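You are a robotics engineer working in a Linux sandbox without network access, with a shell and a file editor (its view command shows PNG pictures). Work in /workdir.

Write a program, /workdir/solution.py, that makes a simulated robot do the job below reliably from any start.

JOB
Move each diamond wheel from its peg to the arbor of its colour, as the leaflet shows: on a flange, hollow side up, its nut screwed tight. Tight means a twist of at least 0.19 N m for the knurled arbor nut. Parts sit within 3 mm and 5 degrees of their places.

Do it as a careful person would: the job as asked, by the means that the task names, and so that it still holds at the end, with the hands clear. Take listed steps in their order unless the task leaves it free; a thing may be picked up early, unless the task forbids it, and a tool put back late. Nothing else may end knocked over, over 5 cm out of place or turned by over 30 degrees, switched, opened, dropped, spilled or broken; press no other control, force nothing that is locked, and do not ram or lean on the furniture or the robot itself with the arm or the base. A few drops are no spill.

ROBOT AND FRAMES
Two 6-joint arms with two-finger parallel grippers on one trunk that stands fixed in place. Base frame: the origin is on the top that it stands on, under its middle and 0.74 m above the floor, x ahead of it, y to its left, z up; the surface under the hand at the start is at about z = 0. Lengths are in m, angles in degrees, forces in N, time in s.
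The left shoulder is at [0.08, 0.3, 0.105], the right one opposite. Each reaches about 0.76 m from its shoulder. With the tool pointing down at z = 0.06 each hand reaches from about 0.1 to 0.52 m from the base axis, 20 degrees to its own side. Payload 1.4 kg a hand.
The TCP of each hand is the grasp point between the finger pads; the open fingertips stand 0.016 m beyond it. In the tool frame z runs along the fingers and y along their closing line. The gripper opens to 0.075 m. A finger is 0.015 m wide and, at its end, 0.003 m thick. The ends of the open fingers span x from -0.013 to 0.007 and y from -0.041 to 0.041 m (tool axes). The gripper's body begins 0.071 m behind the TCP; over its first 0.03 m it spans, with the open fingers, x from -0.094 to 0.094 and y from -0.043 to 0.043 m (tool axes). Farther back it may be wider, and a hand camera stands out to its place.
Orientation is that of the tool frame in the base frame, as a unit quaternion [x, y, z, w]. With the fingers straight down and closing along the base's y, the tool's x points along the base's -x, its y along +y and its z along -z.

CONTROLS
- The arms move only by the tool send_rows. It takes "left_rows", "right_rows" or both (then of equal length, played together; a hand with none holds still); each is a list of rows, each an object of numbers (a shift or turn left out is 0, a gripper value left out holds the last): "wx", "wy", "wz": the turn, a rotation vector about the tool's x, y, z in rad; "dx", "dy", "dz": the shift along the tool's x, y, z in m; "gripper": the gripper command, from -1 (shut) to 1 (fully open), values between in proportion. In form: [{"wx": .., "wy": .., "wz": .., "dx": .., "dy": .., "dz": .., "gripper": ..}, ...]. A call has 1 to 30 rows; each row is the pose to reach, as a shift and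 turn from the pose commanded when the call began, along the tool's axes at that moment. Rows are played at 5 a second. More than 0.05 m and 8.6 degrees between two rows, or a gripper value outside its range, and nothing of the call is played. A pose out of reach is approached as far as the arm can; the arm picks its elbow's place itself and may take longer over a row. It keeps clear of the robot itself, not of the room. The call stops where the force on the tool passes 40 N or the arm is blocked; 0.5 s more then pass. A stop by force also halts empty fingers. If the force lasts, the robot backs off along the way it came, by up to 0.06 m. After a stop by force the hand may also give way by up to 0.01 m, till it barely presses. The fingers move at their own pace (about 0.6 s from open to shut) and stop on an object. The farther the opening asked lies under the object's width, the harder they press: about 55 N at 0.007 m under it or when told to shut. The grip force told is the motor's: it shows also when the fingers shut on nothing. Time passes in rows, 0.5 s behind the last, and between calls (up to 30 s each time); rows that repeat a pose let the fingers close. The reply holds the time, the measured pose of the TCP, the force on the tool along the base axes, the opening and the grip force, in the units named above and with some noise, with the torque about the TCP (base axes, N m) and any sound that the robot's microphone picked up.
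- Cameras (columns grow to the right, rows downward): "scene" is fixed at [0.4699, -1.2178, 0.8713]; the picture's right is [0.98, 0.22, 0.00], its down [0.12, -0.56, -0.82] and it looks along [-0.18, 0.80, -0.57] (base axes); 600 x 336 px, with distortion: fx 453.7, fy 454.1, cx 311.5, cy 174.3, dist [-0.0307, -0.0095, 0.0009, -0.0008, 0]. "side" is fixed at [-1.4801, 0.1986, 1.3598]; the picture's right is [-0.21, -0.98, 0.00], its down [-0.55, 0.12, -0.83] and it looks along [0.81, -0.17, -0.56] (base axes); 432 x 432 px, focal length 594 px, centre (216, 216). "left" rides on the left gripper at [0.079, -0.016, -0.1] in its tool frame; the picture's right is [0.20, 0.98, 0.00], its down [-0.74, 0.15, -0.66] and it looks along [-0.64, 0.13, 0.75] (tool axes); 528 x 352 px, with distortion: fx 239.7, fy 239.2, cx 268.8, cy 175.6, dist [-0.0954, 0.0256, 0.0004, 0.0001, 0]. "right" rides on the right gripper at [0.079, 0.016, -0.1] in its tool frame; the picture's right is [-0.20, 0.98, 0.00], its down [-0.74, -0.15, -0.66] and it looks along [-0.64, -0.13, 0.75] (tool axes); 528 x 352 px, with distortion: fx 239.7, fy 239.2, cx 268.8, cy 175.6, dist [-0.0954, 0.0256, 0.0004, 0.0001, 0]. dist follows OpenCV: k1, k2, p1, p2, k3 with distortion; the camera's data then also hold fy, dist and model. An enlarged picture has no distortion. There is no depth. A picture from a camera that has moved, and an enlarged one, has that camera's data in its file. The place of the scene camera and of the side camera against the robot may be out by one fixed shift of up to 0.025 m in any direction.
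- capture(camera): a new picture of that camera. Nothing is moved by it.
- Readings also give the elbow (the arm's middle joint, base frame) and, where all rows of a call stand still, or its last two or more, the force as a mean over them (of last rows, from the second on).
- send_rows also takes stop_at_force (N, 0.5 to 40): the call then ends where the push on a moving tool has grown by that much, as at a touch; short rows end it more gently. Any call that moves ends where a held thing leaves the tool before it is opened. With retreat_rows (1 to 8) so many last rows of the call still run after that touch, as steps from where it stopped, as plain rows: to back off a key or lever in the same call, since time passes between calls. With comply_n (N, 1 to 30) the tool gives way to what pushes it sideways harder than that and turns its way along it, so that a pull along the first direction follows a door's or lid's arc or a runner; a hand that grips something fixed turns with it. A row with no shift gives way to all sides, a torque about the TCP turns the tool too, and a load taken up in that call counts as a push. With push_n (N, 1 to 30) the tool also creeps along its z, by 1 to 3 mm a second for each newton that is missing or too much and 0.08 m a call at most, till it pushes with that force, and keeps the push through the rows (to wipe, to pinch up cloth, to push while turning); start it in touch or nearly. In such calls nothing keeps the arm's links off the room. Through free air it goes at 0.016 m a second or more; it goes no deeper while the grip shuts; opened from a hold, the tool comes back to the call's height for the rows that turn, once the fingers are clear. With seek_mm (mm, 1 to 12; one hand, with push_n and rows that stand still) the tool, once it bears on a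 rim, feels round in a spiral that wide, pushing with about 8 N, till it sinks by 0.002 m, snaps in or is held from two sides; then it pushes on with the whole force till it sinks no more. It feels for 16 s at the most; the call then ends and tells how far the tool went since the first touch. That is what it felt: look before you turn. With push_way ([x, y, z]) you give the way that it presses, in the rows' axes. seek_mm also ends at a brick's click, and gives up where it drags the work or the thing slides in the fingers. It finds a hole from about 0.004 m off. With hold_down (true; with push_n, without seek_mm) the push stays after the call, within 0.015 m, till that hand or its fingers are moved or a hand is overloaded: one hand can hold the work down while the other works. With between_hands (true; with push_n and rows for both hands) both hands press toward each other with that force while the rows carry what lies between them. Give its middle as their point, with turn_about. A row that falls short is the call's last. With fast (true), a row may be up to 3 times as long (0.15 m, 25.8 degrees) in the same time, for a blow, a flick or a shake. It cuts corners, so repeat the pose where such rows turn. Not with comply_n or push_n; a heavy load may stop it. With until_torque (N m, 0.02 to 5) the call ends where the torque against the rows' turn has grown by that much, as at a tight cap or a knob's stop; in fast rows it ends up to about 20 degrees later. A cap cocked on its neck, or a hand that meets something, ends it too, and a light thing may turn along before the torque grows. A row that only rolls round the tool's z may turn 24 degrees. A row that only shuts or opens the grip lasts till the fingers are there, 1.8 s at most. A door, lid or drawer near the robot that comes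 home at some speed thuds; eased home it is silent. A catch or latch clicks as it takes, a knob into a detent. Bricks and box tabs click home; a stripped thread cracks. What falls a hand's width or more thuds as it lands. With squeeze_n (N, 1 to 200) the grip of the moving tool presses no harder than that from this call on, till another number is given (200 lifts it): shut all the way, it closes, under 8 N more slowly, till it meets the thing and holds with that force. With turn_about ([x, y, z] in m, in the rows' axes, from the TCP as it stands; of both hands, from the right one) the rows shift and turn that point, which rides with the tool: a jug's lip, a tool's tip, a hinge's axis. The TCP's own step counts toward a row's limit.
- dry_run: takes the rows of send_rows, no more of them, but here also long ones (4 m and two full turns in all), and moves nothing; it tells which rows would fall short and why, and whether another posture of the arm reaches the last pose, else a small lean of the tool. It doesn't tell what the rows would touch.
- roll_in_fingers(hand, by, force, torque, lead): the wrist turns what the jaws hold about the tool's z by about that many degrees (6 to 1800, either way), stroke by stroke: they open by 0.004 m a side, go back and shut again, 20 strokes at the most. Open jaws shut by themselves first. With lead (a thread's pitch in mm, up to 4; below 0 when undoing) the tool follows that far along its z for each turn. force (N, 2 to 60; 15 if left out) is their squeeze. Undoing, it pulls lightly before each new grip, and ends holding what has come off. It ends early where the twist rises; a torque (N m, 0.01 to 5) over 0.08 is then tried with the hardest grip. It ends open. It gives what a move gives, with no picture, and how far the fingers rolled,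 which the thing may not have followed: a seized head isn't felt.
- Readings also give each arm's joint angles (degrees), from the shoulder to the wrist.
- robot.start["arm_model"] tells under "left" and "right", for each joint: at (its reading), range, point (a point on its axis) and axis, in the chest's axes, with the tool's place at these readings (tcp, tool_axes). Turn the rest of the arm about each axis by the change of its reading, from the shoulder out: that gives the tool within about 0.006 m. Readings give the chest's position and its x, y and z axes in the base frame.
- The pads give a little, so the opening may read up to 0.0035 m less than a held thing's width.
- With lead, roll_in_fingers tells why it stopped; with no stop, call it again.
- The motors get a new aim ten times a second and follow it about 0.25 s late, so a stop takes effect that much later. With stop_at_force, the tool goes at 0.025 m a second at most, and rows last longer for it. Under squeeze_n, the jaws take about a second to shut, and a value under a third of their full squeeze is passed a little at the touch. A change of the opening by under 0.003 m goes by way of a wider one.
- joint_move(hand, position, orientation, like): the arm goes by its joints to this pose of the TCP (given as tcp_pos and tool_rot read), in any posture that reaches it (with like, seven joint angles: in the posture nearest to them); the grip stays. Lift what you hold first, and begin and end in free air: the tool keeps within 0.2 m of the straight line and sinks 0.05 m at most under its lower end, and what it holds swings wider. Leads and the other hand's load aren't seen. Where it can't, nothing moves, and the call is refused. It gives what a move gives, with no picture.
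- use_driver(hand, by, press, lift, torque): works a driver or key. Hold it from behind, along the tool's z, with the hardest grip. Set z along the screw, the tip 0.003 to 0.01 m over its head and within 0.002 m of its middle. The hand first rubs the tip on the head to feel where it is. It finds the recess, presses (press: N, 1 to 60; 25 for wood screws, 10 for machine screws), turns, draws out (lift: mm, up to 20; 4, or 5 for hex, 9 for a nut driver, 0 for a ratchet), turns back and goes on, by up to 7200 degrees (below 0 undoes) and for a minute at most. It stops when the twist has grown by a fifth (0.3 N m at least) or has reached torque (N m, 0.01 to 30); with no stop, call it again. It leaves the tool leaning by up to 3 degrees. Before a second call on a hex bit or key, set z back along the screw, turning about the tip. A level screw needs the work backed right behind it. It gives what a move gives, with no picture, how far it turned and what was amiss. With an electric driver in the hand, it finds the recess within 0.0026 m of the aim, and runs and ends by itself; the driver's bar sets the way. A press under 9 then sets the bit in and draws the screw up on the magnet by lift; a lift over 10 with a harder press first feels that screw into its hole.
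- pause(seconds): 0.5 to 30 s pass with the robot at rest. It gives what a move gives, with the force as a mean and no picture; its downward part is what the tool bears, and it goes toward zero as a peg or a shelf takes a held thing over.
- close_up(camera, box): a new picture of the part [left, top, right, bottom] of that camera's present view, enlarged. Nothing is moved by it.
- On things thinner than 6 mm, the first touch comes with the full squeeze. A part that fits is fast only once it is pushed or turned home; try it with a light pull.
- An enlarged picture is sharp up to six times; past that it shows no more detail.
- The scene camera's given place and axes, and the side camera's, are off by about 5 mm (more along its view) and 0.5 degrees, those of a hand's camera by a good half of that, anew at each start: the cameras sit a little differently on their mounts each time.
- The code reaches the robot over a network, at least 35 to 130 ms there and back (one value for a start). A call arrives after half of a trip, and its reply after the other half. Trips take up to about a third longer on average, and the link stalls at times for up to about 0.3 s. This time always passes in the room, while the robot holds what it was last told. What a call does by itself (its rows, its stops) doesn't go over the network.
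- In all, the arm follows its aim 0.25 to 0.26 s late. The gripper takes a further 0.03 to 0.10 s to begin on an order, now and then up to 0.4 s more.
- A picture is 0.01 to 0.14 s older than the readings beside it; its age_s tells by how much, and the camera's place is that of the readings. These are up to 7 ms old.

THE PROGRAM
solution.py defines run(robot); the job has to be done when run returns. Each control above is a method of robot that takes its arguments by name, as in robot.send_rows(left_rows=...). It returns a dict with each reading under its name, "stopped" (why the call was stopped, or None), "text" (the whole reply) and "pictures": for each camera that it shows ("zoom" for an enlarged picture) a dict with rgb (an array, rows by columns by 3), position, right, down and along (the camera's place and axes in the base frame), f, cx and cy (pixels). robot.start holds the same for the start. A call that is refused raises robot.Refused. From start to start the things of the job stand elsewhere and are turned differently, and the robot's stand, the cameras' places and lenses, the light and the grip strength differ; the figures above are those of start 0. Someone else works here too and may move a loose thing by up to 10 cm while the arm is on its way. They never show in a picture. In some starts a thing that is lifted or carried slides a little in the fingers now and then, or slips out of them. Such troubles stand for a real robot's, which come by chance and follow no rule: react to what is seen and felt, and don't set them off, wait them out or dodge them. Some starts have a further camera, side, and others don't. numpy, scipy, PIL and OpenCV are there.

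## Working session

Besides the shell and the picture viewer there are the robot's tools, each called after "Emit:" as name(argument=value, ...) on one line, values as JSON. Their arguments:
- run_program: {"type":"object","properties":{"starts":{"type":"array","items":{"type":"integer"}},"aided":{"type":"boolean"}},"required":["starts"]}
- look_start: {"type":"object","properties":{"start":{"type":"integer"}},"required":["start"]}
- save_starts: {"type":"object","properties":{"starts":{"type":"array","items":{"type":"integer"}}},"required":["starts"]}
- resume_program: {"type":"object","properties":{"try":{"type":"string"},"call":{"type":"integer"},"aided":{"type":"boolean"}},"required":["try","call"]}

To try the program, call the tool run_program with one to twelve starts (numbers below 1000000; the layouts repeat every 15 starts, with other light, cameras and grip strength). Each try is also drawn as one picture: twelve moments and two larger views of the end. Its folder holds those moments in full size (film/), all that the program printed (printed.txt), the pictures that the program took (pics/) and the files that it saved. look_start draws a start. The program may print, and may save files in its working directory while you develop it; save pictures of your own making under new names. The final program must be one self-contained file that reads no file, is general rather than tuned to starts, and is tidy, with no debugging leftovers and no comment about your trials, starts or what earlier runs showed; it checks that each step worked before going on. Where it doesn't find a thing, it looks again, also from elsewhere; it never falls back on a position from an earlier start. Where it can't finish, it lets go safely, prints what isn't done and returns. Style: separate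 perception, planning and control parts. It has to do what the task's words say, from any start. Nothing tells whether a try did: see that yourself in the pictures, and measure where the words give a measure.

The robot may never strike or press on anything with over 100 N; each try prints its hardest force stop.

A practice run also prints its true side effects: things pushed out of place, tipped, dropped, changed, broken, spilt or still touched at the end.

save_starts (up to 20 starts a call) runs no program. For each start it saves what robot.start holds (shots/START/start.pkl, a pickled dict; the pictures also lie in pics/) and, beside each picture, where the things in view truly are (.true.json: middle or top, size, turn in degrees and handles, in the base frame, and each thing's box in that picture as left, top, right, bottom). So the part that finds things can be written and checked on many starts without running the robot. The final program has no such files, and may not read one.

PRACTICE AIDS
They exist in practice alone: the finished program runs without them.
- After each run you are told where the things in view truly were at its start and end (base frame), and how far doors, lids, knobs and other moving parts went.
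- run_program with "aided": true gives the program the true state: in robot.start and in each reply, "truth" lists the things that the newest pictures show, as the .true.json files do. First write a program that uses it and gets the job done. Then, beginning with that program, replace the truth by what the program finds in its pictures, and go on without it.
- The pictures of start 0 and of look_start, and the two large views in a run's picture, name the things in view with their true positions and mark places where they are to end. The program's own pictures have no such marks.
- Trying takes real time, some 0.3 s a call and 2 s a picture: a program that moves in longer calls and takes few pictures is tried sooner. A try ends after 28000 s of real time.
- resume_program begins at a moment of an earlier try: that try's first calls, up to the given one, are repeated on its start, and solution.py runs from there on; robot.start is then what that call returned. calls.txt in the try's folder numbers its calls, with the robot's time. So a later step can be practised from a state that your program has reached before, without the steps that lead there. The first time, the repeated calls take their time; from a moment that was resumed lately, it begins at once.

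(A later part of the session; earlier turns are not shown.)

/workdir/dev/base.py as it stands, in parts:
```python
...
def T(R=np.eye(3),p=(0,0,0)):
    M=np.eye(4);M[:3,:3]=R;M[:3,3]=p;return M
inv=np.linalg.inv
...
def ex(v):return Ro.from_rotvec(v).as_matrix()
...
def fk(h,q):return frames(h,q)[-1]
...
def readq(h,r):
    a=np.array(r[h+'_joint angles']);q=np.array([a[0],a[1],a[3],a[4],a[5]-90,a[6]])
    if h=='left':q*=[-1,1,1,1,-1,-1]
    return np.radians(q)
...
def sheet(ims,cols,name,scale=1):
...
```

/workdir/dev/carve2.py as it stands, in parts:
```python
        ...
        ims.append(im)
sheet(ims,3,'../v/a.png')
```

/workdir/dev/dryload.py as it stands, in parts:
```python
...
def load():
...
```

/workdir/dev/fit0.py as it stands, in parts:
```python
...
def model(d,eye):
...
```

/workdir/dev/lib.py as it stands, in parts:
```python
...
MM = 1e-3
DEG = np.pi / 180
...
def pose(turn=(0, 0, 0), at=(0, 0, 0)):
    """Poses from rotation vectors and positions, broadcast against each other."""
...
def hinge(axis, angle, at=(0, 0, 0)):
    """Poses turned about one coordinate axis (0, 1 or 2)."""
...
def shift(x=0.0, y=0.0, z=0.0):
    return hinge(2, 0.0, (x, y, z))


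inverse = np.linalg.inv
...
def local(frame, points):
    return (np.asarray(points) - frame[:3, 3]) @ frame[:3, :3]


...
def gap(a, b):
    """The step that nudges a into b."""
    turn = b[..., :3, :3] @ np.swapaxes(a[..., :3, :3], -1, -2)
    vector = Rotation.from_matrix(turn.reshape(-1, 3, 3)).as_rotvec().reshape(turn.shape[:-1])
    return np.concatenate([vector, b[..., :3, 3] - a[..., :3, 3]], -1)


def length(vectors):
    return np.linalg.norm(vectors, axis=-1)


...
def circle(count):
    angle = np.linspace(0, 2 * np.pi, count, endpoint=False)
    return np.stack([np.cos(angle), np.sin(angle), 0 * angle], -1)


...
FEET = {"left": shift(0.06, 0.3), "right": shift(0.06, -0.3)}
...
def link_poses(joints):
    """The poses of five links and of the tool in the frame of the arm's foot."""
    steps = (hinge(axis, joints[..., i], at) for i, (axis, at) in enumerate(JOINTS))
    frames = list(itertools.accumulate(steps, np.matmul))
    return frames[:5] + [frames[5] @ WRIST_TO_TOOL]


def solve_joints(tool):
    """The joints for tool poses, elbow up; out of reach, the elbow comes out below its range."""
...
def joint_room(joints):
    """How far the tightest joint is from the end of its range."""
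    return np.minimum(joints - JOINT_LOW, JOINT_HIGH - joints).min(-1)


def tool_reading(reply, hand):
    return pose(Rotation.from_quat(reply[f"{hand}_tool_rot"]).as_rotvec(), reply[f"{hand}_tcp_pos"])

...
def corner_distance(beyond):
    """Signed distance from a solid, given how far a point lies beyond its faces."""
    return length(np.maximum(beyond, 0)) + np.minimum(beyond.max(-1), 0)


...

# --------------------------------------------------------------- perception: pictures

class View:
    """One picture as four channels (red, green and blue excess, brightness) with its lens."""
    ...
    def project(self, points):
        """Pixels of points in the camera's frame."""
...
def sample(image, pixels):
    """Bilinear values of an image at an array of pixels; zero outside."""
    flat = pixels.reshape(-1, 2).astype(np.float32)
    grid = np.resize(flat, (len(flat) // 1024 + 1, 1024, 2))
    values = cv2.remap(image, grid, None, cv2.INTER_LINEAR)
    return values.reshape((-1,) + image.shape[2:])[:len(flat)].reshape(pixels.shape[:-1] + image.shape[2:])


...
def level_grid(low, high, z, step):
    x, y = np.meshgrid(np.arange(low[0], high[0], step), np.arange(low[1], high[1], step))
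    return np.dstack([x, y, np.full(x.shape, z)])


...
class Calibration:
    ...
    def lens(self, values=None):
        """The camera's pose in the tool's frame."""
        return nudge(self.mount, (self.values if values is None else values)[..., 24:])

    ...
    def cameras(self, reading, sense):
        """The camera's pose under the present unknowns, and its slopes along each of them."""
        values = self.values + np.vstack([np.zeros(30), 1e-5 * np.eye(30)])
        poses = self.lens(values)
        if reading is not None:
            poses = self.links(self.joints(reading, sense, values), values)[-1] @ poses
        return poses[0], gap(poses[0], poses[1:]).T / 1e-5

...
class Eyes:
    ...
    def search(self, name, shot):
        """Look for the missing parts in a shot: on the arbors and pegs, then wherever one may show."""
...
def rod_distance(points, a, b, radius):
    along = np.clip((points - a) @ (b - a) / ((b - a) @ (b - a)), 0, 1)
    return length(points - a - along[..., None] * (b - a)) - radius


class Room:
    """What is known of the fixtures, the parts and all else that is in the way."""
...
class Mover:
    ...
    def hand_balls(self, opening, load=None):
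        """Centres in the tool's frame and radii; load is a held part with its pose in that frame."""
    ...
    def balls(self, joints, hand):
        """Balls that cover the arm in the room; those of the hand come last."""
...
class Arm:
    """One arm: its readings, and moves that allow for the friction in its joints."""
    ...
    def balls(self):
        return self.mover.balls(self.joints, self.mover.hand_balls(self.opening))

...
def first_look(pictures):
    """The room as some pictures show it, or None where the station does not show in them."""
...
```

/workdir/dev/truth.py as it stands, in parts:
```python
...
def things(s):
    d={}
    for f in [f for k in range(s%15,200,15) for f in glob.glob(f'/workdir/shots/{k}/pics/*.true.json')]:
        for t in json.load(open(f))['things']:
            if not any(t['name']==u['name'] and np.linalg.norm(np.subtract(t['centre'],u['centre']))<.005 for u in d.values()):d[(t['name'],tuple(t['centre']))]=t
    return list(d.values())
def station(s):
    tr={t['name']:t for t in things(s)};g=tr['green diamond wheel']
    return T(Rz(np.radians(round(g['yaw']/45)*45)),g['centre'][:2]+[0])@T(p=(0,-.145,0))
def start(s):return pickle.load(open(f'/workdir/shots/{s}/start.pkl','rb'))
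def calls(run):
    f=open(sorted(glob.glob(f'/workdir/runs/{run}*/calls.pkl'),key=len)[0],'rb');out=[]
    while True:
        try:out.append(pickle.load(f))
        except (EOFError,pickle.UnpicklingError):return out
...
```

```bash
cd /workdir/dev && cat > oracle.py <<'E'
from lib import *
import pickle
p,S,LN,SG,*_=pickle.load(open('/workdir/dev/body.pkl','rb'))
def td(P):
    x,y,z=P[...,0],P[...,1],P[...,2]
    out=[corner_distance(np.stack([abs(x-p[0])-p[1],abs(y)-p[2],z-p[3]],-1)),
         corner_distance(np.stack([abs((x-p[4])*np.cos(p[5])+(z-.06)*np.sin(p[5]))-p[6],abs(y)-p[7]],-1))-p[14]]
    for s in(-1,1):
        f=np.stack([abs(x-.06),abs(y-s*.3),z],-1);out+=[corner_distance(f-p[8:11]),corner_distance(f-p[11:14])]
    return np.array(out)
def oracle(name,q,op,full=False):
    Lk=np.stack([FEET[name]@l for l in link_poses(q)],-3)[...,LN,:,:];sg=1 if name=='right' else -1
    v=(S[:,:3]+(SG*(op-.075)/2)[:,None]*(0,1,0))*(1,sg,1)
    D=td(((Lk[...,:3,:3]@v[...,None])[...,0]+Lk[...,:3,3])*(1,sg,1))-S[:,3]
    return D if full else D.min((0,-1))
E
cat > t3.py <<'E'
from oracle import *
np.set_printoptions(suppress=True,linewidth=200,precision=3)
for P in((.061,.134),(.048,.149),(.138,-.242),(.145,-.199),(.036,.054)):
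  for name in FEET:
    for label,spot,op in(('out66',0,.066),('out58',0,.058),('wall',.018,.026),('wall-',-.018,.026),('bore',0,0.)):
        best=[]
        for tilt in np.arange(-55,56,5)*DEG:
            hold=hinge(1,np.pi+tilt,(0,0,.0105))@shift(0,-spot,-.009)
            Ts=shift(*P)@hinge(2,np.arange(0,360,5)*DEG)@inverse(hold);q=solve_joints(inverse(FEET[name])@Ts)
            q2=solve_joints(inverse(FEET[name])@shift(z=.025)@Ts)
            d=np.where(np.minimum(joint_room(q),joint_room(q2))>2*DEG,np.minimum(oracle(name,q,op),oracle(name,q2,op)),-1);k=d.argmax();best.append((d[k],round(tilt/DEG),(q[k]/DEG).round()))
        b=max(best,key=lambda x:x[0]);c=max(best[5:-5],key=lambda x:x[0])
        if b[0]>-.02:print(P,name,label,round(b[0]*1000),b[1:],'|',round(c[0]*1000),c[1:])
E
python t3.py; grep -h "PLAN flange" ../runs/016_start5/log.txt ../runs/016_start6/log.txt | cut -c1-200; python -c "
import truth as TR
for N in range(15):print(N,[t['centre'][:2] for t in TR.things(N) if 'flange' in t['name']],[t['centre'][:2] for t in TR.things(N) if 'nut' in t['name']])"
```

```text
(0.061, 0.134) left out66 29 (0, array([-83., -10., 138.,  52.,   0., -28.])) | 29 (0, array([-83., -10., 138.,  52.,   0., -28.]))
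(0.061, 0.134) left out58 31 (0, array([-83., -10., 138.,  52.,   0., -28.])) | 31 (0, array([-83., -10., 138.,  52.,   0., -28.]))
(0.061, 0.134) left wall 42 (30, array([-75.,  -8., 138.,  62.,  28., 113.])) | 42 (30, array([-75.,  -8., 138.,  62.,  28., 113.]))
(0.061, 0.134) left wall- 51 (-55, array([-57.,  37., 116.,  75.,  30., -24.])) | 50 (-30, array([-63.,  13., 128.,  62.,  20., -39.]))
(0.061, 0.134) left bore 46 (-50, array([-70.,  38., 109.,  81.,  15., -13.])) | 45 (-30, array([-75.,  20., 120.,  69.,  10., -17.]))
(0.061, 0.134) right out66 30 (35, array([ 86.,  19., 111.,  17., -13., -20.])) | 28 (30, array([ 87.,  22., 105.,  25., -11., -20.]))
(0.061, 0.134) right out58 31 (35, array([ 86.,  19., 111.,  17., -13., -20.])) | 28 (30, array([ 87.,  22., 105.,  25., -11., -20.]))
(0.061, 0.134) right wall 48 (55, array([ 75.,  28., 105.,  34., -54., -74.])) | 40 (30, array([ 83.,  33.,  86.,  59., -30., -86.]))
(0.061, 0.134) right wall- 52 (-55, array([ 67.,  46.,  91.,  54., -54.,  76.])) | 49 (-30, array([ 73.,  33.,  98.,  48., -30.,  94.]))
(0.061, 0.134) right bore 46 (55, array([ 76.,  20., 119.,   4., -44., -43.])) | 38 (-30, array([ 73.,  39.,  86.,  55., -30.,  88.]))
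(0.048, 0.149) left out66 19 (0, array([-89., -13., 140.,  52.,   0., -19.])) | 19 (0, array([-89., -13., 140.,  52.,   0., -19.]))
(0.048, 0.149) left out58 20 (0, array([-89., -13., 140.,  52.,   0., -19.])) | 20 (0, array([-89., -13., 140.,  52.,   0., -19.]))
(0.048, 0.149) left wall 35 (-55, array([-137.,   31.,  127.,   68.,  -34.,   28.])) | 32 (-30, array([-127.,    8.,  135.,   59.,  -22.,   44.]))
(0.048, 0.149) left wall- 36 (-55, array([-61.,  35., 120.,  74.,  29., -22.])) | 36 (-30, array([-67.,  11., 131.,  61.,  19., -38.]))
(0.048, 0.149) left bore 32 (-55, array([-71.,  40., 112.,  81.,  17., -12.])) | 31 (-30, array([-79.,  18., 123.,  68.,   9., -16.]))
(0.048, 0.149) right out66 20 (55, array([ 84.,  16., 128., -15., -25., -19.])) | 14 (30, array([ 90.,  25., 101.,  25.,  -8., -13.]))
(0.048, 0.149) right out58 21 (55, array([ 84.,  16., 128., -15., -25., -19.])) | 14 (30, array([ 90.,  25., 101.,  25.,  -8., -13.]))
(0.048, 0.149) right wall 35 (55, array([ 79.,  21., 117.,   7., -46., -46.])) | 27 (30, array([ 86.,  34.,  85.,  55., -29., -78.]))
(0.048, 0.149) right wall- 37 (-55, array([ 69.,  43.,  98.,  41., -55.,  89.])) | 36 (-30, array([ 77.,  27., 108.,  33., -28., 115.]))
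(0.048, 0.149) right bore 32 (55, array([ 80.,  20., 120.,  -3., -39., -35.])) | 27 (-5, array([  99.,   37.,   81.,   60.,    5., -111.]))
(0.138, -0.242) left out66 16 (-55, array([-64.,  65.,  54.,  55.,  55., -97.])) | 5 (-30, array([ -69.,   53.,   62.,   54.,   28., -112.]))
(0.138, -0.242) left out58 17 (-55, array([-64.,  65.,  54.,  55.,  55., -97.])) | 5 (-30, array([ -69.,   53.,   62.,   54.,   28., -112.]))
(0.138, -0.242) left wall 31 (55, array([-73.,  37.,  95.,  -1.,  30.,  24.])) | 11 (25, array([-81.,  52.,  55.,  49.,  -7., -15.]))
(0.138, -0.242) left wall- 33 (-55, array([ -64.,   58.,   70.,   34.,   53., -113.])) | 15 (-30, array([ -69.,   59.,   52.,   59.,   28., -111.]))
(0.138, -0.242) left bore 30 (-55, array([-64.,  65.,  54.,  55.,  55., -97.])) | 6 (25, array([-83.,  54.,  50.,  52., -10., -21.]))
(0.138, -0.242) right out66 25 (-55, array([ 23.,  36., 122.,  77.,  -6.,   5.])) | 23 (-30, array([ 24.,   9., 134.,  66.,  -5.,   8.]))
(0.138, -0.242) right out58 25 (-55, array([ 23.,  36., 122.,  77.,  -6.,   5.])) | 23 (-30, array([ 24.,   9., 134.,  66.,  -5.,   8.]))
(0.138, -0.242) right wall 33 (-55, array([-10.,  29., 133.,  69., -24.,  19.])) | 31 (-30, array([  3.,   3., 140.,  62., -16.,  29.]))
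(0.138, -0.242) right wall- 32 (-55, array([ 57.,  35., 123.,  76.,  14., -10.])) | 23 (-30, array([ 60.,   7., 137.,  64.,  12., -22.]))
(0.138, -0.242) right bore 30 (-55, array([ 13.,  34., 124.,  76., -11.,   8.])) | 29 (-30, array([ 19.,   8., 135.,  66.,  -7.,  12.]))
(0.145, -0.199) left out66 49 (-55, array([-61.,  72.,  41.,  80.,  54., -74.])) | 31 (-30, array([ -67.,   41.,   84.,   43.,   28., -115.]))
(0.145, -0.199) left out58 48 (-55, array([-61.,  72.,  41.,  80.,  54., -74.])) | 31 (-30, array([ -67.,   41.,   84.,   43.,   28., -115.]))
(0.145, -0.199) left wall 43 (55, array([-75.,  25., 116., -15.,  12.,   9.])) | 41 (-30, array([-66.,  60.,  49.,  76.,  30., -79.]))
(0.145, -0.199) left wall- 44 (-55, array([ -61.,   51.,   83.,   32.,   54., -108.])) | 34 (-30, array([ -66.,   45.,   77.,   46.,   28., -114.]))
(0.145, -0.199) left bore 43 (-55, array([-61.,  72.,  41.,  80.,  54., -74.])) | 32 (-30, array([-66.,  61.,  47.,  74.,  30., -85.]))
(0.145, -0.199) right out66 48 (-55, array([ 30.,  39., 115.,  80., -12.,   9.])) | 47 (-30, array([ 33.,  14., 128.,  67.,  -9.,  16.]))
(0.145, -0.199) right out58 47 (-55, array([ 30.,  39., 115.,  80., -12.,   9.])) | 46 (-30, array([ 35.,  15., 127.,  67.,  -8.,  13.]))
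(0.145, -0.199) right wall 45 (-55, array([ -5.,  25., 138.,  62., -35.,  30.])) | 44 (-30, array([  7.,  -1., 143.,  57., -23.,  48.]))
(0.145, -0.199) right wall- 46 (-55, array([ 72.,  38., 116.,  79.,  19., -14.])) | 44 (-30, array([ 63.,  15., 127.,  67.,  11., -19.]))
(0.145, -0.199) right bore 43 (-55, array([ 33.,  39., 114.,  81., -11.,   8.])) | 41 (-30, array([ 33.,  14., 128.,  67.,  -9.,  16.]))
(0.036, 0.054) left out66 10 (-55, array([ -53.,    1.,  164.,    4.,   54., -103.])) | 10 (-30, array([ -67.,  -16.,  155.,   28.,   28., -115.]))
(0.036, 0.054) left out58 10 (-55, array([ -53.,    1.,  164.,    4.,   54., -103.])) | 9 (-30, array([ -67.,  -16.,  155.,   28.,   28., -115.]))
(0.036, 0.054) left wall 12 (-55, array([-64.,  41., 107.,  77.,  34., -29.])) | 11 (-30, array([-67.,  13., 128.,  55.,  26., -58.]))
(0.036, 0.054) left wall- 11 (-55, array([-139.,    8.,  156.,   22.,  -55.,   82.])) | 11 (-30, array([-124.,  -16.,  155.,   32.,  -29.,  109.]))
(0.036, 0.054) left bore 9 (-55, array([ -54.,   -3.,  170.,   -5.,   53., -113.])) | 7 (-30, array([ -67.,  -16.,  155.,   28.,   28., -115.]))
(0.036, 0.054) right out66 8 (-25, array([ 82.,  47.,  72.,  81., -16.,  39.])) | 8 (-25, array([ 82.,  47.,  72.,  81., -16.,  39.]))
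(0.036, 0.054) right out58 8 (-20, array([ 84.,  44.,  74.,  78., -12.,  37.])) | 8 (-20, array([ 84.,  44.,  74.,  78., -12.,  37.]))
(0.036, 0.054) right wall 11 (-55, array([ 66.,  38., 106.,  48., -54.,  75.])) | 11 (-30, array([ 73.,  29., 103.,  51., -30.,  82.]))
(0.036, 0.054) right wall- 11 (55, array([ 74.,  19., 118.,  31., -54., -75.])) | 9 (30, array([ 85.,  22., 104.,  49., -29., -78.]))
(0.036, 0.054) right bore 7 (-55, array([ 68.,  51.,  86.,  76., -47.,  49.])) | 6 (-25, array([ 82.,  47.,  72.,  81., -16.,  39.]))
   79 #43 t34 PLAN flange [-214.1 -112. 0. ] -> blue arbor ('right', (0.0), (0.0), (75.0), ([ 78., 1., 119., 56., -0., -1.]), ([130., 0., 28.])) 0.6s
   91 #50 t40 PLAN flange [-127.2 -136.5 -0. ] -> blue arbor ('right', (0.03), (0.0), (75.0), ([ 49., -13., 132., 57., 0., 31.]), ([130., 0., 28.])) 0.6s
  146 #73 t77 PLAN flange [-398.1 10.4 0. ] -> red arbor ('right', (0.44), (0.0), (66.2), ([84., 39., 67., 70., -0., 80.]), ([ 0., 0., 28.])) 0.4s
  149 #75 t79 PLAN flange [-243.4 274.6 0. ] -> red arbor ('right', (0.85), (35.0), (75.0), ([62., 55., 42., 44., 10., 10.]), ([-300., -40., 0.])) 0.7s
  193 #94 t112 PLAN flange [-297.3 -44.4 0.6] -> red arbor ('right', (0.0), (0.0), (75.0), ([83., 23., 91., 61., -0., 4.]), ([ 0., 0., 28.])) 0.6s
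  247 #121 t156 PLAN flange [-398.1 10.4 0. ] -> green arbor ('right', (0.44), (0.0), (75.0), ([ 85., 33., 76., 66., -0., 110.]), ([-130., 0., 28.])) 0.5s
  251 #123 t158 PLAN flange [-398.1 10.4 0. ] -> green arbor ('right', (0.44), (0.0), (66.2), ([84., 39., 67., 70., -0., 80.]), ([-130., 0., 28.])) 0.6s
  254 #125 t160 PLAN flange [-398.1 10.4 0. ] -> green arbor ('right', (0.47), (15.0), (75.0), ([ 90., 32., 76., 52., -2., -11.]), ([-130., 0., 28.])) 0.5s
  101 #57 t45 PLAN flange [ -87.3 -159.7 -0. ] -> blue arbor None 0.5s
  102 #57 t45 PLAN flange [ -87.3 -159.7 -0. ] -> red arbor None 0.6s
  102 #57 t45 PLAN flange [ -87.3 -159.7 -0. ] -> green arbor None 0.7s
  103 #57 t45 PLAN flange [-246.3 71.8 0. ] -> blue arbor ('right', (0.0), (0.0), (75.0), ([68., 30., 83., 67., -2., 1.]), ([130., 0., 28.])) 0.5s
  156 #81 t86 PLAN flange [ -87.3 -159.7 -0. ] -> red arbor None 0.5s
  157 #81 t86 PLAN flange [ -87.3 -159.7 -0. ] -> green arbor None 0.6s
  157 #81 t86 PLAN flange [-305.9 200.9 0. ] -> red arbor ('right', (0.44), (-5.0), (75.0), ([ 75., 52., 47., 80., 3., -105.]), ([ 0., 0., 28.])) 0.3s
  226 #109 t140 PLAN flange [ -87.3 -159.7 -0. ] -> green arbor None 0.7s
  249 #118 t149 PLAN flange [ -85.6 -158.5 0. ] -> green arbor None 0.7s
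  253 #120 t149 PLAN flange [ -85.7 -158.6 0. ] -> green arbor None 0.7s
0 [[0.295, 0.209], [0.142, -0.189], [0.117, -0.043]] [[0.454, -0.438], [0.231, -0.302], [0.591, -0.288]]
1 [[0.102, 0.039], [0.378, 0.241], [0.195, 0.177]] [[0.509, -0.216], [0.622, -0.262], [0.318, -0.301]]
2 [[0.145, -0.199], [0.109, 0.032], [0.061, 0.134]] [[0.379, -0.418], [0.231, -0.297], [0.616, -0.311]]
3 [[0.338, 0.208], [0.124, -0.013], [0.251, 0.243]] [[0.202, -0.235], [0.623, -0.304], [0.3, -0.457]]
4 [[0.23, -0.236], [0.17, 0.116], [0.198, 0.03]] [[0.581, -0.273], [0.571, -0.35], [0.666, -0.23]]
5 [[0.117, -0.084], [0.073, 0.132], [0.368, 0.209]] [[0.242, -0.296], [0.537, -0.315], [0.623, -0.328]]
6 [[0.237, 0.167], [0.188, 0.035], [0.138, -0.242]] [[0.57, -0.367], [0.247, -0.447], [0.656, -0.314]]
7 [[0.148, 0.008], [0.159, 0.125], [0.308, 0.157]] [[0.73, -0.264], [0.351, -0.354], [0.586, -0.26]]
8 [[0.182, 0.044], [0.07, -0.097], [0.207, 0.151]] [[0.389, -0.458], [0.532, -0.3], [0.678, -0.204]]
9 [[0.087, 0.545], [0.315, 0.284], [0.185, 0.557]] [[0.489, -0.043], [0.097, 0.091], [0.154, 0.19]]
10 [[0.11, -0.019], [0.2, 0.182], [0.143, -0.145]] [[0.239, -0.286], [0.619, -0.327], [0.497, -0.423]]
11 [[0.133, 0.039], [0.048, 0.149], [0.144, -0.194]] [[0.62, -0.261], [0.486, -0.336], [0.381, -0.371]]
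12 [[0.27, 0.549], [0.015, 0.467], [0.517, 0.588]] [[0.322, 0.08], [0.482, 0.004], [0.308, 0.322]]
13 [[0.15, 0.049], [0.229, -0.236], [0.264, 0.127]] [[0.427, -0.373], [0.518, -0.365], [0.634, -0.28]]
14 [[0.149, -0.143], [0.174, 0.218], [0.272, 0.247]] [[0.267, -0.34], [0.565, -0.22], [0.296, -0.249]]
```

```bash
cd /workdir/dev && cat > dr.py <<'E'
import sys
from truth import *
import lib,re
from oracle import oracle,S
def dryrows(run):
    C=calls(run);cmd={};op={}
    for n,(k,kw,r) in enumerate(C):
        if isinstance(r,str):continue
        for h in lib.FEET:
            op[h]=r.get(h+'_gripper_width',op.get(h))
            if k=='joint_move' and kw['hand']==h:cmd[h]=T(Ro.from_quat(kw['orientation']).as_matrix(),kw['position'])
            elif k in('send_rows','dry_run') and h+'_rows' in kw:
                P=[cmd[h]@T(ex([w['wx'],w['wy'],w['wz']]),[w['dx'],w['dy'],w['dz']]) for w in kw[h+'_rows']]
                if k=='send_rows':cmd[h]=P[-1]
                yield n,k,h,op[h],lib.solve_joints(inv(lib.FEET[h])@np.array(P)),r['text']
if __name__=='__main__':
  for run in sys.argv[1:]:
    c=0
    for n,k,h,op,q,t in dryrows(run):
        m=re.search(r'row (\d+): the arm would meet',t)
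        if k=='dry_run' and m and c<12:
            c+=1;i=int(m[1])-1;D=oracle(h,q[i],op,True);w,j=np.unravel_index(D.argmin(),D.shape)
            print(run,n,h,op,np.degrees(q[i]).round(),fk(h,q[i])[:3,3].round(3),round(D.min()*1000),w,(S[j]*1000).round())
E
python dr.py 016_start2 016_start11 016_start1 016_start5 016_start8
```

```text
016_start2 98 right 0.0749 [ 93.  34.  75.  49.  -3. -14.] [0.039 0.17  0.061] 0 4 [ -7. -34.  -7.  54.]
016_start2 100 right 0.0749 [ 93.  29.  83.  41.  -4. -14.] [0.04  0.169 0.064] 3 4 [ -7. -34.  -7.  54.]
016_start2 102 right 0.0749 [ 91.  25.  90.  34.  -8. -22.] [0.041 0.168 0.066] 4 4 [ -7. -34.  -7.  54.]
016_start2 104 right 0.0749 [ 93.  35.  73.  52.  -8. -36.] [0.04  0.171 0.061] -8 4 [ -7. -34.  -7.  54.]
016_start2 106 right 0.0749 [ 92.  31.  80.  45. -11. -37.] [0.041 0.17  0.063] -6 4 [  4. -40.   9.  41.]
016_start2 108 right 0.0749 [ 91.  22.  98.  24. -10. -22.] [0.042 0.167 0.06 ] 2 4 [ -7. -34.  -7.  54.]
016_start2 110 right 0.0749 [ 90.  27.  87.  38. -14. -37.] [0.042 0.169 0.065] -4 4 [  4. -40.   9.  41.]
016_start2 113 right 0.0749 [92. 40. 65. 63.  9. 59.] [0.037 0.169 0.058] -5 4 [-13.  38.   4.  44.]
016_start2 115 right 0.0659 [ 88.  36.  74.  64.   0. 108.] [0.038 0.169 0.059] -13 4 [ 5. 41.  7. 41.]
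016_start2 117 right 0.0659 [ 99.  41.  64.  68.   0. -84.] [0.034 0.173 0.058] -12 4 [  4. -40.   9.  41.]
016_start2 119 right 0.0659 [ 86.  34.  77.  60.  -4. 106.] [0.04  0.168 0.06 ] -12 4 [ 5. 41.  7. 41.]
016_start2 121 right 0.0659 [87. 40. 66. 67.  0. 85.] [0.039 0.169 0.057] -15 4 [-13.  38.   4.  44.]
016_start11 96 right 0.0748 [ 92.  31.  79.  48.  -8. -23.] [0.042 0.158 0.062] 6 4 [ -7. -34.  -7.  54.]
016_start11 98 right 0.0748 [ 91.  27.  87.  40. -10. -23.] [0.043 0.158 0.062] 7 4 [ -7. -34.  -7.  54.]
016_start11 100 right 0.0748 [ 92.  37.  74.  52.  -4. -16.] [0.041 0.159 0.046] 0 4 [ -7. -34.  -7.  54.]
016_start11 102 right 0.0748 [ 92.  37.  69.  59.  -9. -38.] [0.042 0.16  0.062] -2 4 [ -7. -34.  -7.  54.]
016_start11 104 right 0.0748 [ 90.  23.  95.  30. -12. -23.] [0.043 0.157 0.055] 5 4 [ -7. -34.  -7.  54.]
016_start11 106 right 0.0748 [ 91.  33.  77.  52. -13. -38.] [0.043 0.159 0.062] -1 4 [ -7. -34.  -7.  54.]
016_start11 109 right 0.0748 [ 90.  29.  84.  45. -16. -39.] [0.043 0.159 0.062] 1 4 [ -7. -34.  -7.  54.]
016_start11 111 right 0.066 [ 92.  38.  67.  62. -12. -53.] [0.042 0.16  0.062] -4 4 [ -7. -34.  -7.  54.]
016_start11 113 right 0.066 [ 84.  33.  82.  59. -10. 110.] [0.039 0.156 0.053] -6 4 [ 5. 41.  7. 41.]
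016_start11 115 right 0.066 [ 91.  35.  74.  57. -16. -54.] [0.043 0.16  0.062] -3 4 [  4. -40.   9.  41.]
016_start11 117 right 0.066 [ 86.  34.  78.  63.  -5. 112.] [0.039 0.157 0.053] -6 4 [ 5. 41.  7. 41.]
016_start11 119 right 0.0598 [87. 42. 62. 74. -1. 83.] [0.039 0.156 0.06 ] -2 4 [-13.  38.   4.  44.]
016_start1 56 right 0.0749 [ 79.  36.  80.  76. -23.  53.] [0.03  0.064 0.059] -5 0 [  4. -40.   9.  41.]
016_start1 145 right 0.0749 [ 79.  36.  80.  76. -24.  53.] [0.03  0.064 0.06 ] -5 0 [  4. -40.   9.  41.]
016_start1 147 right 0.0749 [ 80.  40.  74.  80. -22.  46.] [0.029 0.064 0.06 ] -1 0 [  4. -40.   9.  41.]
016_start1 149 right 0.0749 [ 80.  31.  89.  67. -21.  62.] [0.029 0.064 0.053] -13 0 [  4. -40.   9.  41.]
016_start1 151 right 0.0749 [85. 20. 98. 60. -8. 84.] [0.025 0.063 0.06 ] -19 0 [  4. -40.   9.  41.]
016_start1 153 right 0.0749 [ 81.  25.  94.  63. -17.  72.] [0.028 0.063 0.061] -14 0 [  4. -40.   9.  41.]
016_start1 155 right 0.0749 [88. 20. 99. 59. -3. 86.] [0.023 0.064 0.051] -23 0 [  4. -40.   9.  41.]
016_start1 157 right 0.0749 [ 81.  33.  83.  72. -20.  55.] [0.029 0.064 0.06 ] -6 0 [  4. -40.   9.  41.]
016_start1 159 right 0.0749 [ 81.  22.  99.  59. -18.  79.] [0.027 0.063 0.053] -21 0 [  4. -40.   9.  41.]
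016_start1 161 right 0.0749 [ 78.  40.  77.  79. -27.  50.] [0.031 0.064 0.06 ] -5 0 [  4. -40.   9.  41.]
016_start1 163 right 0.0749 [ 77.  36.  84.  74. -29.  57.] [0.031 0.064 0.061] -9 0 [  4. -40.   9.  41.]
016_start1 165 right 0.0749 [ 78.  32.  86.  71. -25.  57.] [0.032 0.065 0.063] -5 0 [  4. -40.   9.  41.]
016_start5 75 right 0.066 [84. 39. 67. 70. -0. 80.] [0.062 0.15  0.062] 1 4 [ 5. 41.  7. 41.]
016_start5 123 right 0.075 [ 85.  33.  77.  65.  -0. 110.] [0.06  0.152 0.056] -3 4 [ 5. 41.  7. 41.]
016_start5 125 right 0.066 [84. 39. 67. 70. -0. 80.] [0.062 0.151 0.063] 2 4 [ 5. 41.  7. 41.]
016_start8 109 right 0.0751 [ 81.  -5. 134.  48.   0.  58.] [ 0.058 -0.08   0.021] -2 0 [  1.  42. -24.  49.]
016_start8 111 right 0.0751 [ 78.  -2. 132.  50.  -4.  55.] [ 0.06  -0.081  0.02 ] 0 0 [  1.  42. -24.  49.]
```

```bash
cd /workdir/dev && cat > t3.py <<'E'
from lib import *
import pickle,glob,re,truth as TR
np.set_printoptions(suppress=True,linewidth=200,precision=1)
for d in sorted(glob.glob('../runs/016_*')):
    f=sorted(glob.glob(d+'/o/*_job.pkl'))
    if len(f)<4:continue
    job=pickle.load(open(f[-1],'rb'));a=job.arms[0];N=int(re.search(r'start(\d+)',d)[1]);S=TR.station(N)
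    foot=a.model.foot@pose(a.model.values[:3],a.model.values[3:6]);g=gap(FEET[a.name],S@foot);g2=gap(np.eye(4),S@job.room.stand)
    print(N,a.model.values[6:12]/DEG,a.model.values[18:24]/DEG,'foot err',g[:3]/DEG,g[3:]/MM,'stand err',(g2[2]/DEG).round(1),g2[3:]/MM)
E
python t3.py
```

```text
1 [ 0.   0.8 -0.   1.6  1.7  1.5] [0.  0.3 0.2 1.1 0.4 0. ] foot err [-0.  -1.   0.4] [ 8.8  0.9 -0.7] stand err 0.1 [-12.2  -2.8   0. ]
11 [ 0.   0.7 -0.   1.2 -0.4  3.5] [0.  0.3 0.3 0.9 0.5 0. ] foot err [-0.1 -1.1 -0.2] [ 7.8 -2.3 -1. ] stand err -0.4 [-0.3  6.   0. ]
12 [-0.   0.5  0.   1.7 -1.1 -2.1] [0.  0.4 0.3 1.3 0.6 0. ] foot err [ 0.  -1.1 -0.2] [10.2 -0.8 -1.9] stand err 0.1 [-3.7  9.8  0. ]
14 [ 0.   0.4 -0.1  2.1  0.3 -0.6] [0.  0.4 0.4 0.9 0.6 0. ] foot err [ 0.1 -1.   0.3] [12.  -0.9 -3.4] stand err 0.2 [-15.   8.   0.]
2 [ 0.  -0.2 -0.2  7.  -0.5  2.9] [0.  0.5 0.3 1.1 0.6 0. ] foot err [ 0.4 -0.1  0.5] [29.4 -4.4 -6.7] stand err 0.0 [-1.3  2.3  0. ]
4 [ 0.   0.6 -0.1  1.5  1.3 -0.3] [0.  0.3 0.4 1.1 0.4 0. ] foot err [ 0.2 -0.9  0.4] [ 9.8  1.7 -0.8] stand err 0.4 [ -6.1 -13.6   0. ]
5 [-0.   0.8  0.2  3.  -1.   4. ] [0.  0.3 0.2 1.1 0.4 0. ] foot err [-0.1 -1.3 -0.1] [16.  -4.5 -3.5] stand err -0.0 [-14.5  13.6   0. ]
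6 [ 0.   0.3  0.1 -0.8  0.7 -0. ] [0.  0.3 0.3 1.1 0.4 0. ] foot err [-0.  -0.7  0.2] [0.1 1.5 0.5] stand err 0.0 [5.3 2.5 0. ]
7 [-0.   0.9 -0.3  3.4 -1.3 -1.5] [0.  0.5 0.2 1.2 0.6 0. ] foot err [-0.1 -1.3 -0.2] [15.7 -1.7 -3.7] stand err 0.3 [-2.5  9.3  0. ]
8 [-0.   0.5  0.1  3.  -1.3 -0.4] [0.  0.2 0.2 1.1 0.5 0. ] foot err [ 0.1 -0.9 -0.4] [15.3 -1.6 -2.6] stand err 0.0 [-6.3 -8.2  0. ]
9 [-0.   0.7 -0.6 -0.3 -1.7 -0.9] [0.  0.3 0.3 0.8 0.5 0. ] foot err [-0.1 -1.  -0.6] [-1.  -1.3 -1.6] stand err 0.0 [-8.7  8.1  0. ]
```

```bash
cd /workdir/dev && cat > t3.py <<'E'
from lib import *
import pickle,glob,re,truth as TR
from base import sheet
ims=[]
for N in(2,17,32,6,5,7):
    s=TR.start(N);room=first_look(s['pictures']);S=TR.station(N)
    for cam in('scene',):
        v=View(s['pictures'][cam]);C=room.cameras[cam][0]
        g=level_grid((-.15,-.45),(.22,.45),.004,.001);P=local(C,local(S,g));im=np.uint8(255*np.clip(sample(v.rgb.astype(np.float32),v.project(P))/255,0,1)**.7)
        for cy in(-.3,.3):cv2.rectangle(im,(int(150+60-36),int(450+cy*1000-100)),(int(150+60+36),int(450+cy*1000+100)),(255,255,0))
        cv2.circle(im,(115,450),52,(255,255,0));cv2.putText(im,str(N),(10,30),0,1,(255,0,0),2);ims.append(im)
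sheet(ims,6,'../v/a.png',.7)
E
python t3.py
```

```text
(no output)
```

View /workdir/v/a.png

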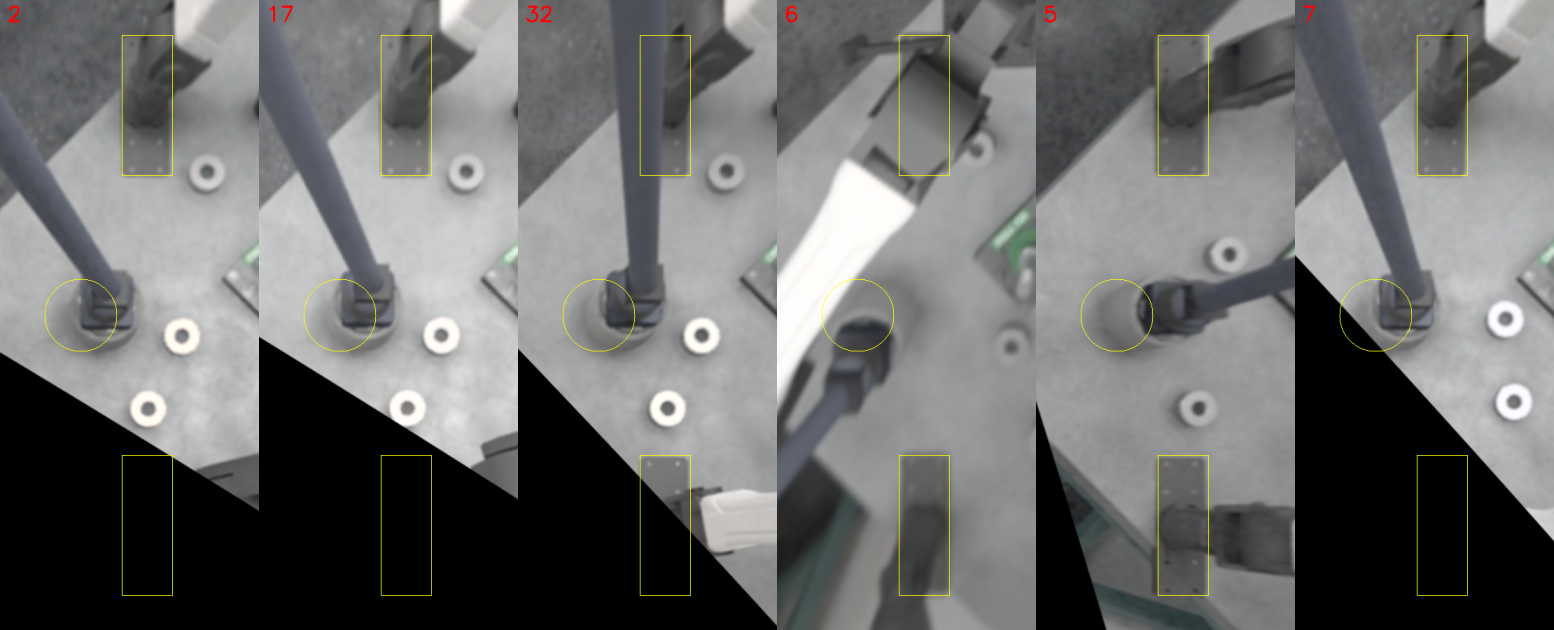

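```bash
cd /workdir/dev && cat > t3.py <<'E'
from lib import *
import pickle,glob,re,truth as TR,base
np.set_printoptions(suppress=True,linewidth=200,precision=1)
for N in(2,6):
  C=TR.calls(f'016_start{N}')
  for n in(20,60,95,300):
    r=next(c[2] for c in C[n:] if 'right_joint angles' in c[2]);print((base.readq('right',r)-solve_joints(inverse(FEET['right'])@tool_reading(r,'right')))/DEG)
  job=pickle.load(open(sorted(glob.glob(f'../runs/016_start{N}/o/*_job.pkl'))[-1],'rb'));a=job.arms[0];S=TR.station(N)
  for rd,se,ev in a.model.sightings[:40:2]:
    if rd is None:continue
    Tt=S@ev.camera@inverse(a.model.lens());Tr=FEET['right']@link_poses(rd)[-1];g=gap(Tr,Tt);res=gap(a.model.cameras(rd,se)[0],ev.camera)
    print((rd/DEG).round(),g[:3]/DEG,g[3:]/MM,'res',res[:3]/DEG,res[3:]/MM)
E
python t3.py
```

```text
[-0.   0.   0.  -0.1 -0.1  0. ]
[-0.1  0.1 -0.   0.1 -0.  -0.1]
[ 0.  -0.1  0.2 -0.1  0.1  0.1]
[ 0.1 -0.   0.  -0.   0.1  0.1]
[76.  1. 92. 72. 33. 38.] [-5.   2.4 -1.6] [ 15.4 -31.8  -7.8] res [-0.1 -0.2  0.1] [-0.1 -1.2  0.3]
[ 69. -12.  90.  81.  13.   3.] [-5.2  3.7 -2. ] [  9.9 -32.6  -9.5] res [-0.   0.2  0. ] [-1.7 -1.3 -0.3]
[ -3.  -7.  84.  75. -22. -61.] [ 2.2  8.1 -1.9] [ -3.4   0.3 -16.7] res [ 0.1 -0.1 -0. ] [ 0.2  0.1 -0.8]
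[ 41.   9.  65.  81.  -1. -98.] [-3.5  6.3 -2.1] [  2.  -22.9 -16.9] res [ 0.1 -0.3 -0. ] [-0.7 -0.2  1. ]
[ 7. 35. 64. 79.  0. 12.] [-0.4  7.  -2.4] [-1.6 -1.5  0.2] res [-0.1 -0.3  0. ] [-1.4 -0.1  0.1]
[ 8. 33. 67. 78.  1. 12.] [-0.2  7.  -2.4] [-1.2 -2.   0.4] res [ 0.  -0.1 -0. ] [-0.4 -0.   0.5]
[30. 15. 92. 66.  1. -3.] [-2.5  6.3 -2.3] [ -0.3 -14.2  -1.5] res [ 0.1 -0.   0. ] [0.2 0.4 0.1]
[30. 16. 91. 67.  1. -2.] [-2.7  6.5 -2.4] [ -0.9 -14.5  -1. ] res [-0.1  0.  -0. ] [-0.3  0.2  0.1]
[ 3. 28. 72. 74.  1.  1.] [ 0.4  7.3 -2.5] [-1.1  0.1 -1.6] res [-0.2  0.  -0.1] [0.3 0.7 0.6]
[ 4. 23. 78. 69.  1.  2.] [ 0.6  7.3 -2.4] [-2.  -0.3 -3. ] res [-0.2 -0.1 -0.1] [0.  0.6 1.1]
[78. 26. 85. 62.  0. -0.] [-6.6  2.  -2.6] [ 16.9 -33.5  -0.9] res [ 0.  -0.  -0.2] [0.3 0.4 0.6]
[35. 16. 89. 69.  0.  3.] [-3.2  6.  -2.3] [  1.2 -17.3  -1.2] res [0.1 0.  0. ] [0.3 0.5 0.2]
[35. 14. 90. 70.  0.  3.] [-3.2  6.3 -2.4] [  0.8 -17.7  -0.6] res [-0.1  0.2 -0.1] [0.7 0.2 0.1]
[ 9. 30. 66. 79.  1. -2.] [-0.1  7.1 -2.5] [-2.5 -2.5 -1.7] res [ 0.1  0.  -0.1] [-0.7 -0.2 -0.2]
[ 9. 30. 72. 73.  1. -1.] [-0.2  7.  -2.5] [-1.8 -2.5 -1.4] res [ 0.  -0.1 -0.1] [-0.6  0.3 -0. ]
[-22.  19.  93.  61.   1.  -2.] [ 3.7  6.5 -2.3] [ 2.2 13.6 -4.1] res [-0.1  0.1  0.1] [-1.  -0.2 -0.1]
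[30. 18. 86. 72.  1. -3.] [-2.6  6.2 -2.3] [  0.3 -14.1  -0.3] res [ 0.2 -0.   0.1] [ 0.3  0.3 -0.4]
[31. 16. 86. 73.  1. -6.] [-2.7  6.4 -2.3] [ -0.6 -14.9  -0.9] res [0.  0.  0.1] [-0.1  0.3 -0.1]
[31. 16. 86. 73.  1. -6.] [-2.8  6.3 -2.3] [ -0.6 -14.9  -0.8] res [ 0.  -0.   0.1] [-0.2  0.3 -0. ]
[ 0.1 -0.1  0.1 -0.1  0.   0.1]
[ 0.   0.1 -0.   0.1  0.  -0. ]
[ 0.1 -0.2  0.1 -0.1 -0.  -0. ]
[ 0.  -0.   0.   0.1  0.   0.1]
[56.  1. 92. 74. 35. 42.] [-0.5 -1.1  0.2] [-1.6  2.8  1.1] res [ 0.  -0.1  0.1] [-0.5 -0.2 -0.1]
[ -8.  -2. 104.  63. -36. -83.] [-0.8 -0.6 -0. ] [-1.7 -0.3  0.9] res [ 0.1 -0.1  0. ] [-0.1 -0.5  0.1]
[-22. -15. 106.  75. -34.  70.] [-0.8 -0.4  0. ] [-2.2 -0.1 -0.8] res [ 0.1 -0.   0. ] [-0.1 -0.5 -0.5]
[ 39. -13.  96.  62.  23. -85.] [-0.7 -0.9 -0.2] [-2.9  2.3  2.4] res [ 0.1 -0.2 -0.1] [-1.   0.5  0. ]
[ 2. 28. 78. 76. -1.  2.] [-1.  -0.6  0.1] [0.8 1.1 0.5] res [-0.3 -0.1 -0.2] [-0.5  1.1  0.2]
[ 2. 26. 79. 75. -0.  3.] [-0.8 -0.6  0.2] [0.5 0.6 0.9] res [-0.2  0.  -0. ] [-0.1  0.3  0.6]
[23. 14. 97. 73. -1.  0.] [-0.7 -1.1  0.2] [ 1.6  0.9 -0.3] res [-0.  -0.1 -0.1] [ 0.3  0.5 -0.3]
[23. 13. 95. 76. -1.  0.] [-0.6 -1.2  0.2] [1.1 0.9 0. ] res [ 0.1 -0.1 -0.1] [ 0.1 -0.2  0. ]
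[-31.   2. 108.  84. -37.  57.] [-1.1 -0.7  0.6] [-1.4  0.1 -1.4] res [-0.  -0.1  0.1] [-0.3  0.2  0.4]
[ 54.  37.  64.  79.  -1. -13.] [-0.7 -1.2  0.2] [ 0.2  2.1 -1.5] res [-0.2 -0.2  0. ] [-0.5 -0.2  0.4]
[ 7. 24. 81. 75. -2.  0.] [-0.7 -0.6  0.1] [0.6 1.2 0.4] res [-0.1  0.1 -0. ] [0.  0.6 0.2]
[ 9. 39. 62. 80. -1. 76.] [-1.  -0.8  0.3] [ 0.8  1.2 -0. ] res [-0.1 -0.2  0.1] [-0.6  0.4 -0.4]
[ 16.   9. 100.  72.  -0.   1.] [-0.8 -0.7  0.2] [0.3 0.7 0.8] res [-0.3  0.1  0. ] [-0.   0.3  0.9]
[  8.  23.  79.  80.  -1. -51.] [-0.4 -0.9  0.1] [0.4 0.7 1. ] res [ 0.2  0.2 -0. ] [-0.1 -0.7 -0.3]
[  9.  24.  83.  76.   1. -50.] [-0.5 -0.7  0.2] [0.7 0.5 0.9] res [0.  0.2 0. ] [ 0.4 -0.3 -0.1]
[ 23.  -8. 113.  56.  -1.   1.] [-0.6 -0.6 -0.1] [-0.7  0.4  0.9] res [-0.1  0.2 -0.1] [0.  0.2 0.3]
[-21.  -3. 120.  45.   1.   2.] [-0.5 -0.2  0.1] [-2.2  0.7  1. ] res [-0.1  0.1  0. ] [-0.5 -0.5  0.1]
[22. 11. 94. 76. -1.  0.] [-0.6 -1.1  0.1] [ 1.4  0.8 -0.4] res [ 0.1  0.  -0.1] [ 0.5  0.3 -0.6]
[23. 12. 98. 73. -1.  0.] [-0.5 -1.2  0.2] [ 1.1  1.  -0.4] res [ 0.2 -0.  -0. ] [ 0.  -0.1 -0.7]
[23. 11. 93. 77. -1. -2.] [-0.5 -1.1  0.2] [0.5 0.7 0. ] res [0.1 0.1 0. ] [ 0.2 -0.6 -0.1]
```

```bash
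cd /workdir/dev && cat > fitbody2.py <<'E'
from dryload import *
from scipy.optimize import least_squares
import truth as TR,lib
B,_=load()
class R:start=TR.start(2)
room=Room(np.eye(4));arms={n:Arm(R,n,room) for n in FEET}
for a in arms.values():a.model.values[:]=0
C=[]
for name,op,hit,q,dq in B:
    m=arms[name].mover;c,r=m.balls(q,m.hand_balls(op));C.append(c*(1,1 if name=='right' else -1,1))
C=np.array(C)[:,3:];r=r[3:];H=np.array([b[2] for b in B])>0;I=np.arange(len(C))
def td(P,p):
    f=abs(abs(P-(.06,0,0))-(0,.3,0))
    return np.array([corner_distance(np.stack([length(P[...,:2]-(p[0],0))-p[1],P[...,2]-p[2]],-1)),
       rod_distance(P,np.array((p[3],0,.06)),np.array((p[4],0,.6)),p[5]),
       rod_distance(f,np.array((0,0,p[6])),np.array((0,p[7],p[8])),p[9]),
       rod_distance(f,np.array((0,0,0)),np.array((0,0,p[10])),p[11])])
p=np.array([0,.05,.07,0,-.18,.025,.03,.07,.03,.04,.12,.055])
for it in range(8):
    D=td(C,p)-r;j=D.min(0).argmin(1)
    def f(p):d=td(C[I,j],p).min(0)-r[j];return np.where(H,d,np.minimum(d,0))
    p=least_squares(f,p,loss='soft_l1',f_scale=.004).x
D=td(C,p)-r;w=D.min(2).argmin(0);j=D.min(0).argmin(1)+3;d=D.min((0,2));print(p,np.percentile(d[H],[2,10,50,90,98])*1000)
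grp=np.where(j<10,j,np.where(j<46,10+(j-10)%18//6,np.where(j<52,46+(j-46)//3,j)))
for k in range(4):
  for g in np.unique(grp):
    s=(w==k)&(grp==g)
    if (s&H).sum()>25:print(k,g,(s&H).sum(),np.percentile(d[s&H],[2,25,50,75,98])*1000//1)
E
python fitbody2.py
```

```text
[-0.0016  0.0498  0.0537  0.0184 -0.1997  0.0145  0.0025  0.073   0.0334  0.043   0.109   0.0533] [-14.7435  -8.3453   0.6747   9.1989  15.9668]
0 10 243 [-13.  -1.   0.   2.  10.]
0 11 159 [-3.  0.  1.  2.  9.]
0 12 296 [-6. -3. -1.  1. 13.]
0 46 65 [-30. -11.  -3.   2.  14.]
0 56 48 [-26. -16. -10.  -7.   2.]
1 9 208 [-18.  -7.  -1.   2.   9.]
1 10 169 [-1.  2.  4.  6. 14.]
1 12 396 [-3.  0.  3.  8. 18.]
1 46 491 [-10.  -1.   4.  10.  19.]
1 47 64 [-13.  -7.  -4.  -2.   4.]
1 56 445 [-14. -10.  -8.  -6.   4.]
2 10 1105 [-14.  -2.   0.   2.   9.]
2 11 389 [-4.  0.  1.  2.  7.]
2 12 992 [-6. -2. -1.  1. 11.]
2 46 103 [-13.   0.   7.  12.  17.]
2 56 149 [-26. -17. -12.  -9.   0.]
3 10 43 [-7. -1.  4.  9. 21.]
3 12 404 [-1.  5.  7. 10. 17.]
3 46 94 [-10.  -2.   4.  10.  19.]
3 47 93 [-9. -2.  2.  6. 11.]
3 56 706 [-16.  -8.  -3.   2.  17.]
```

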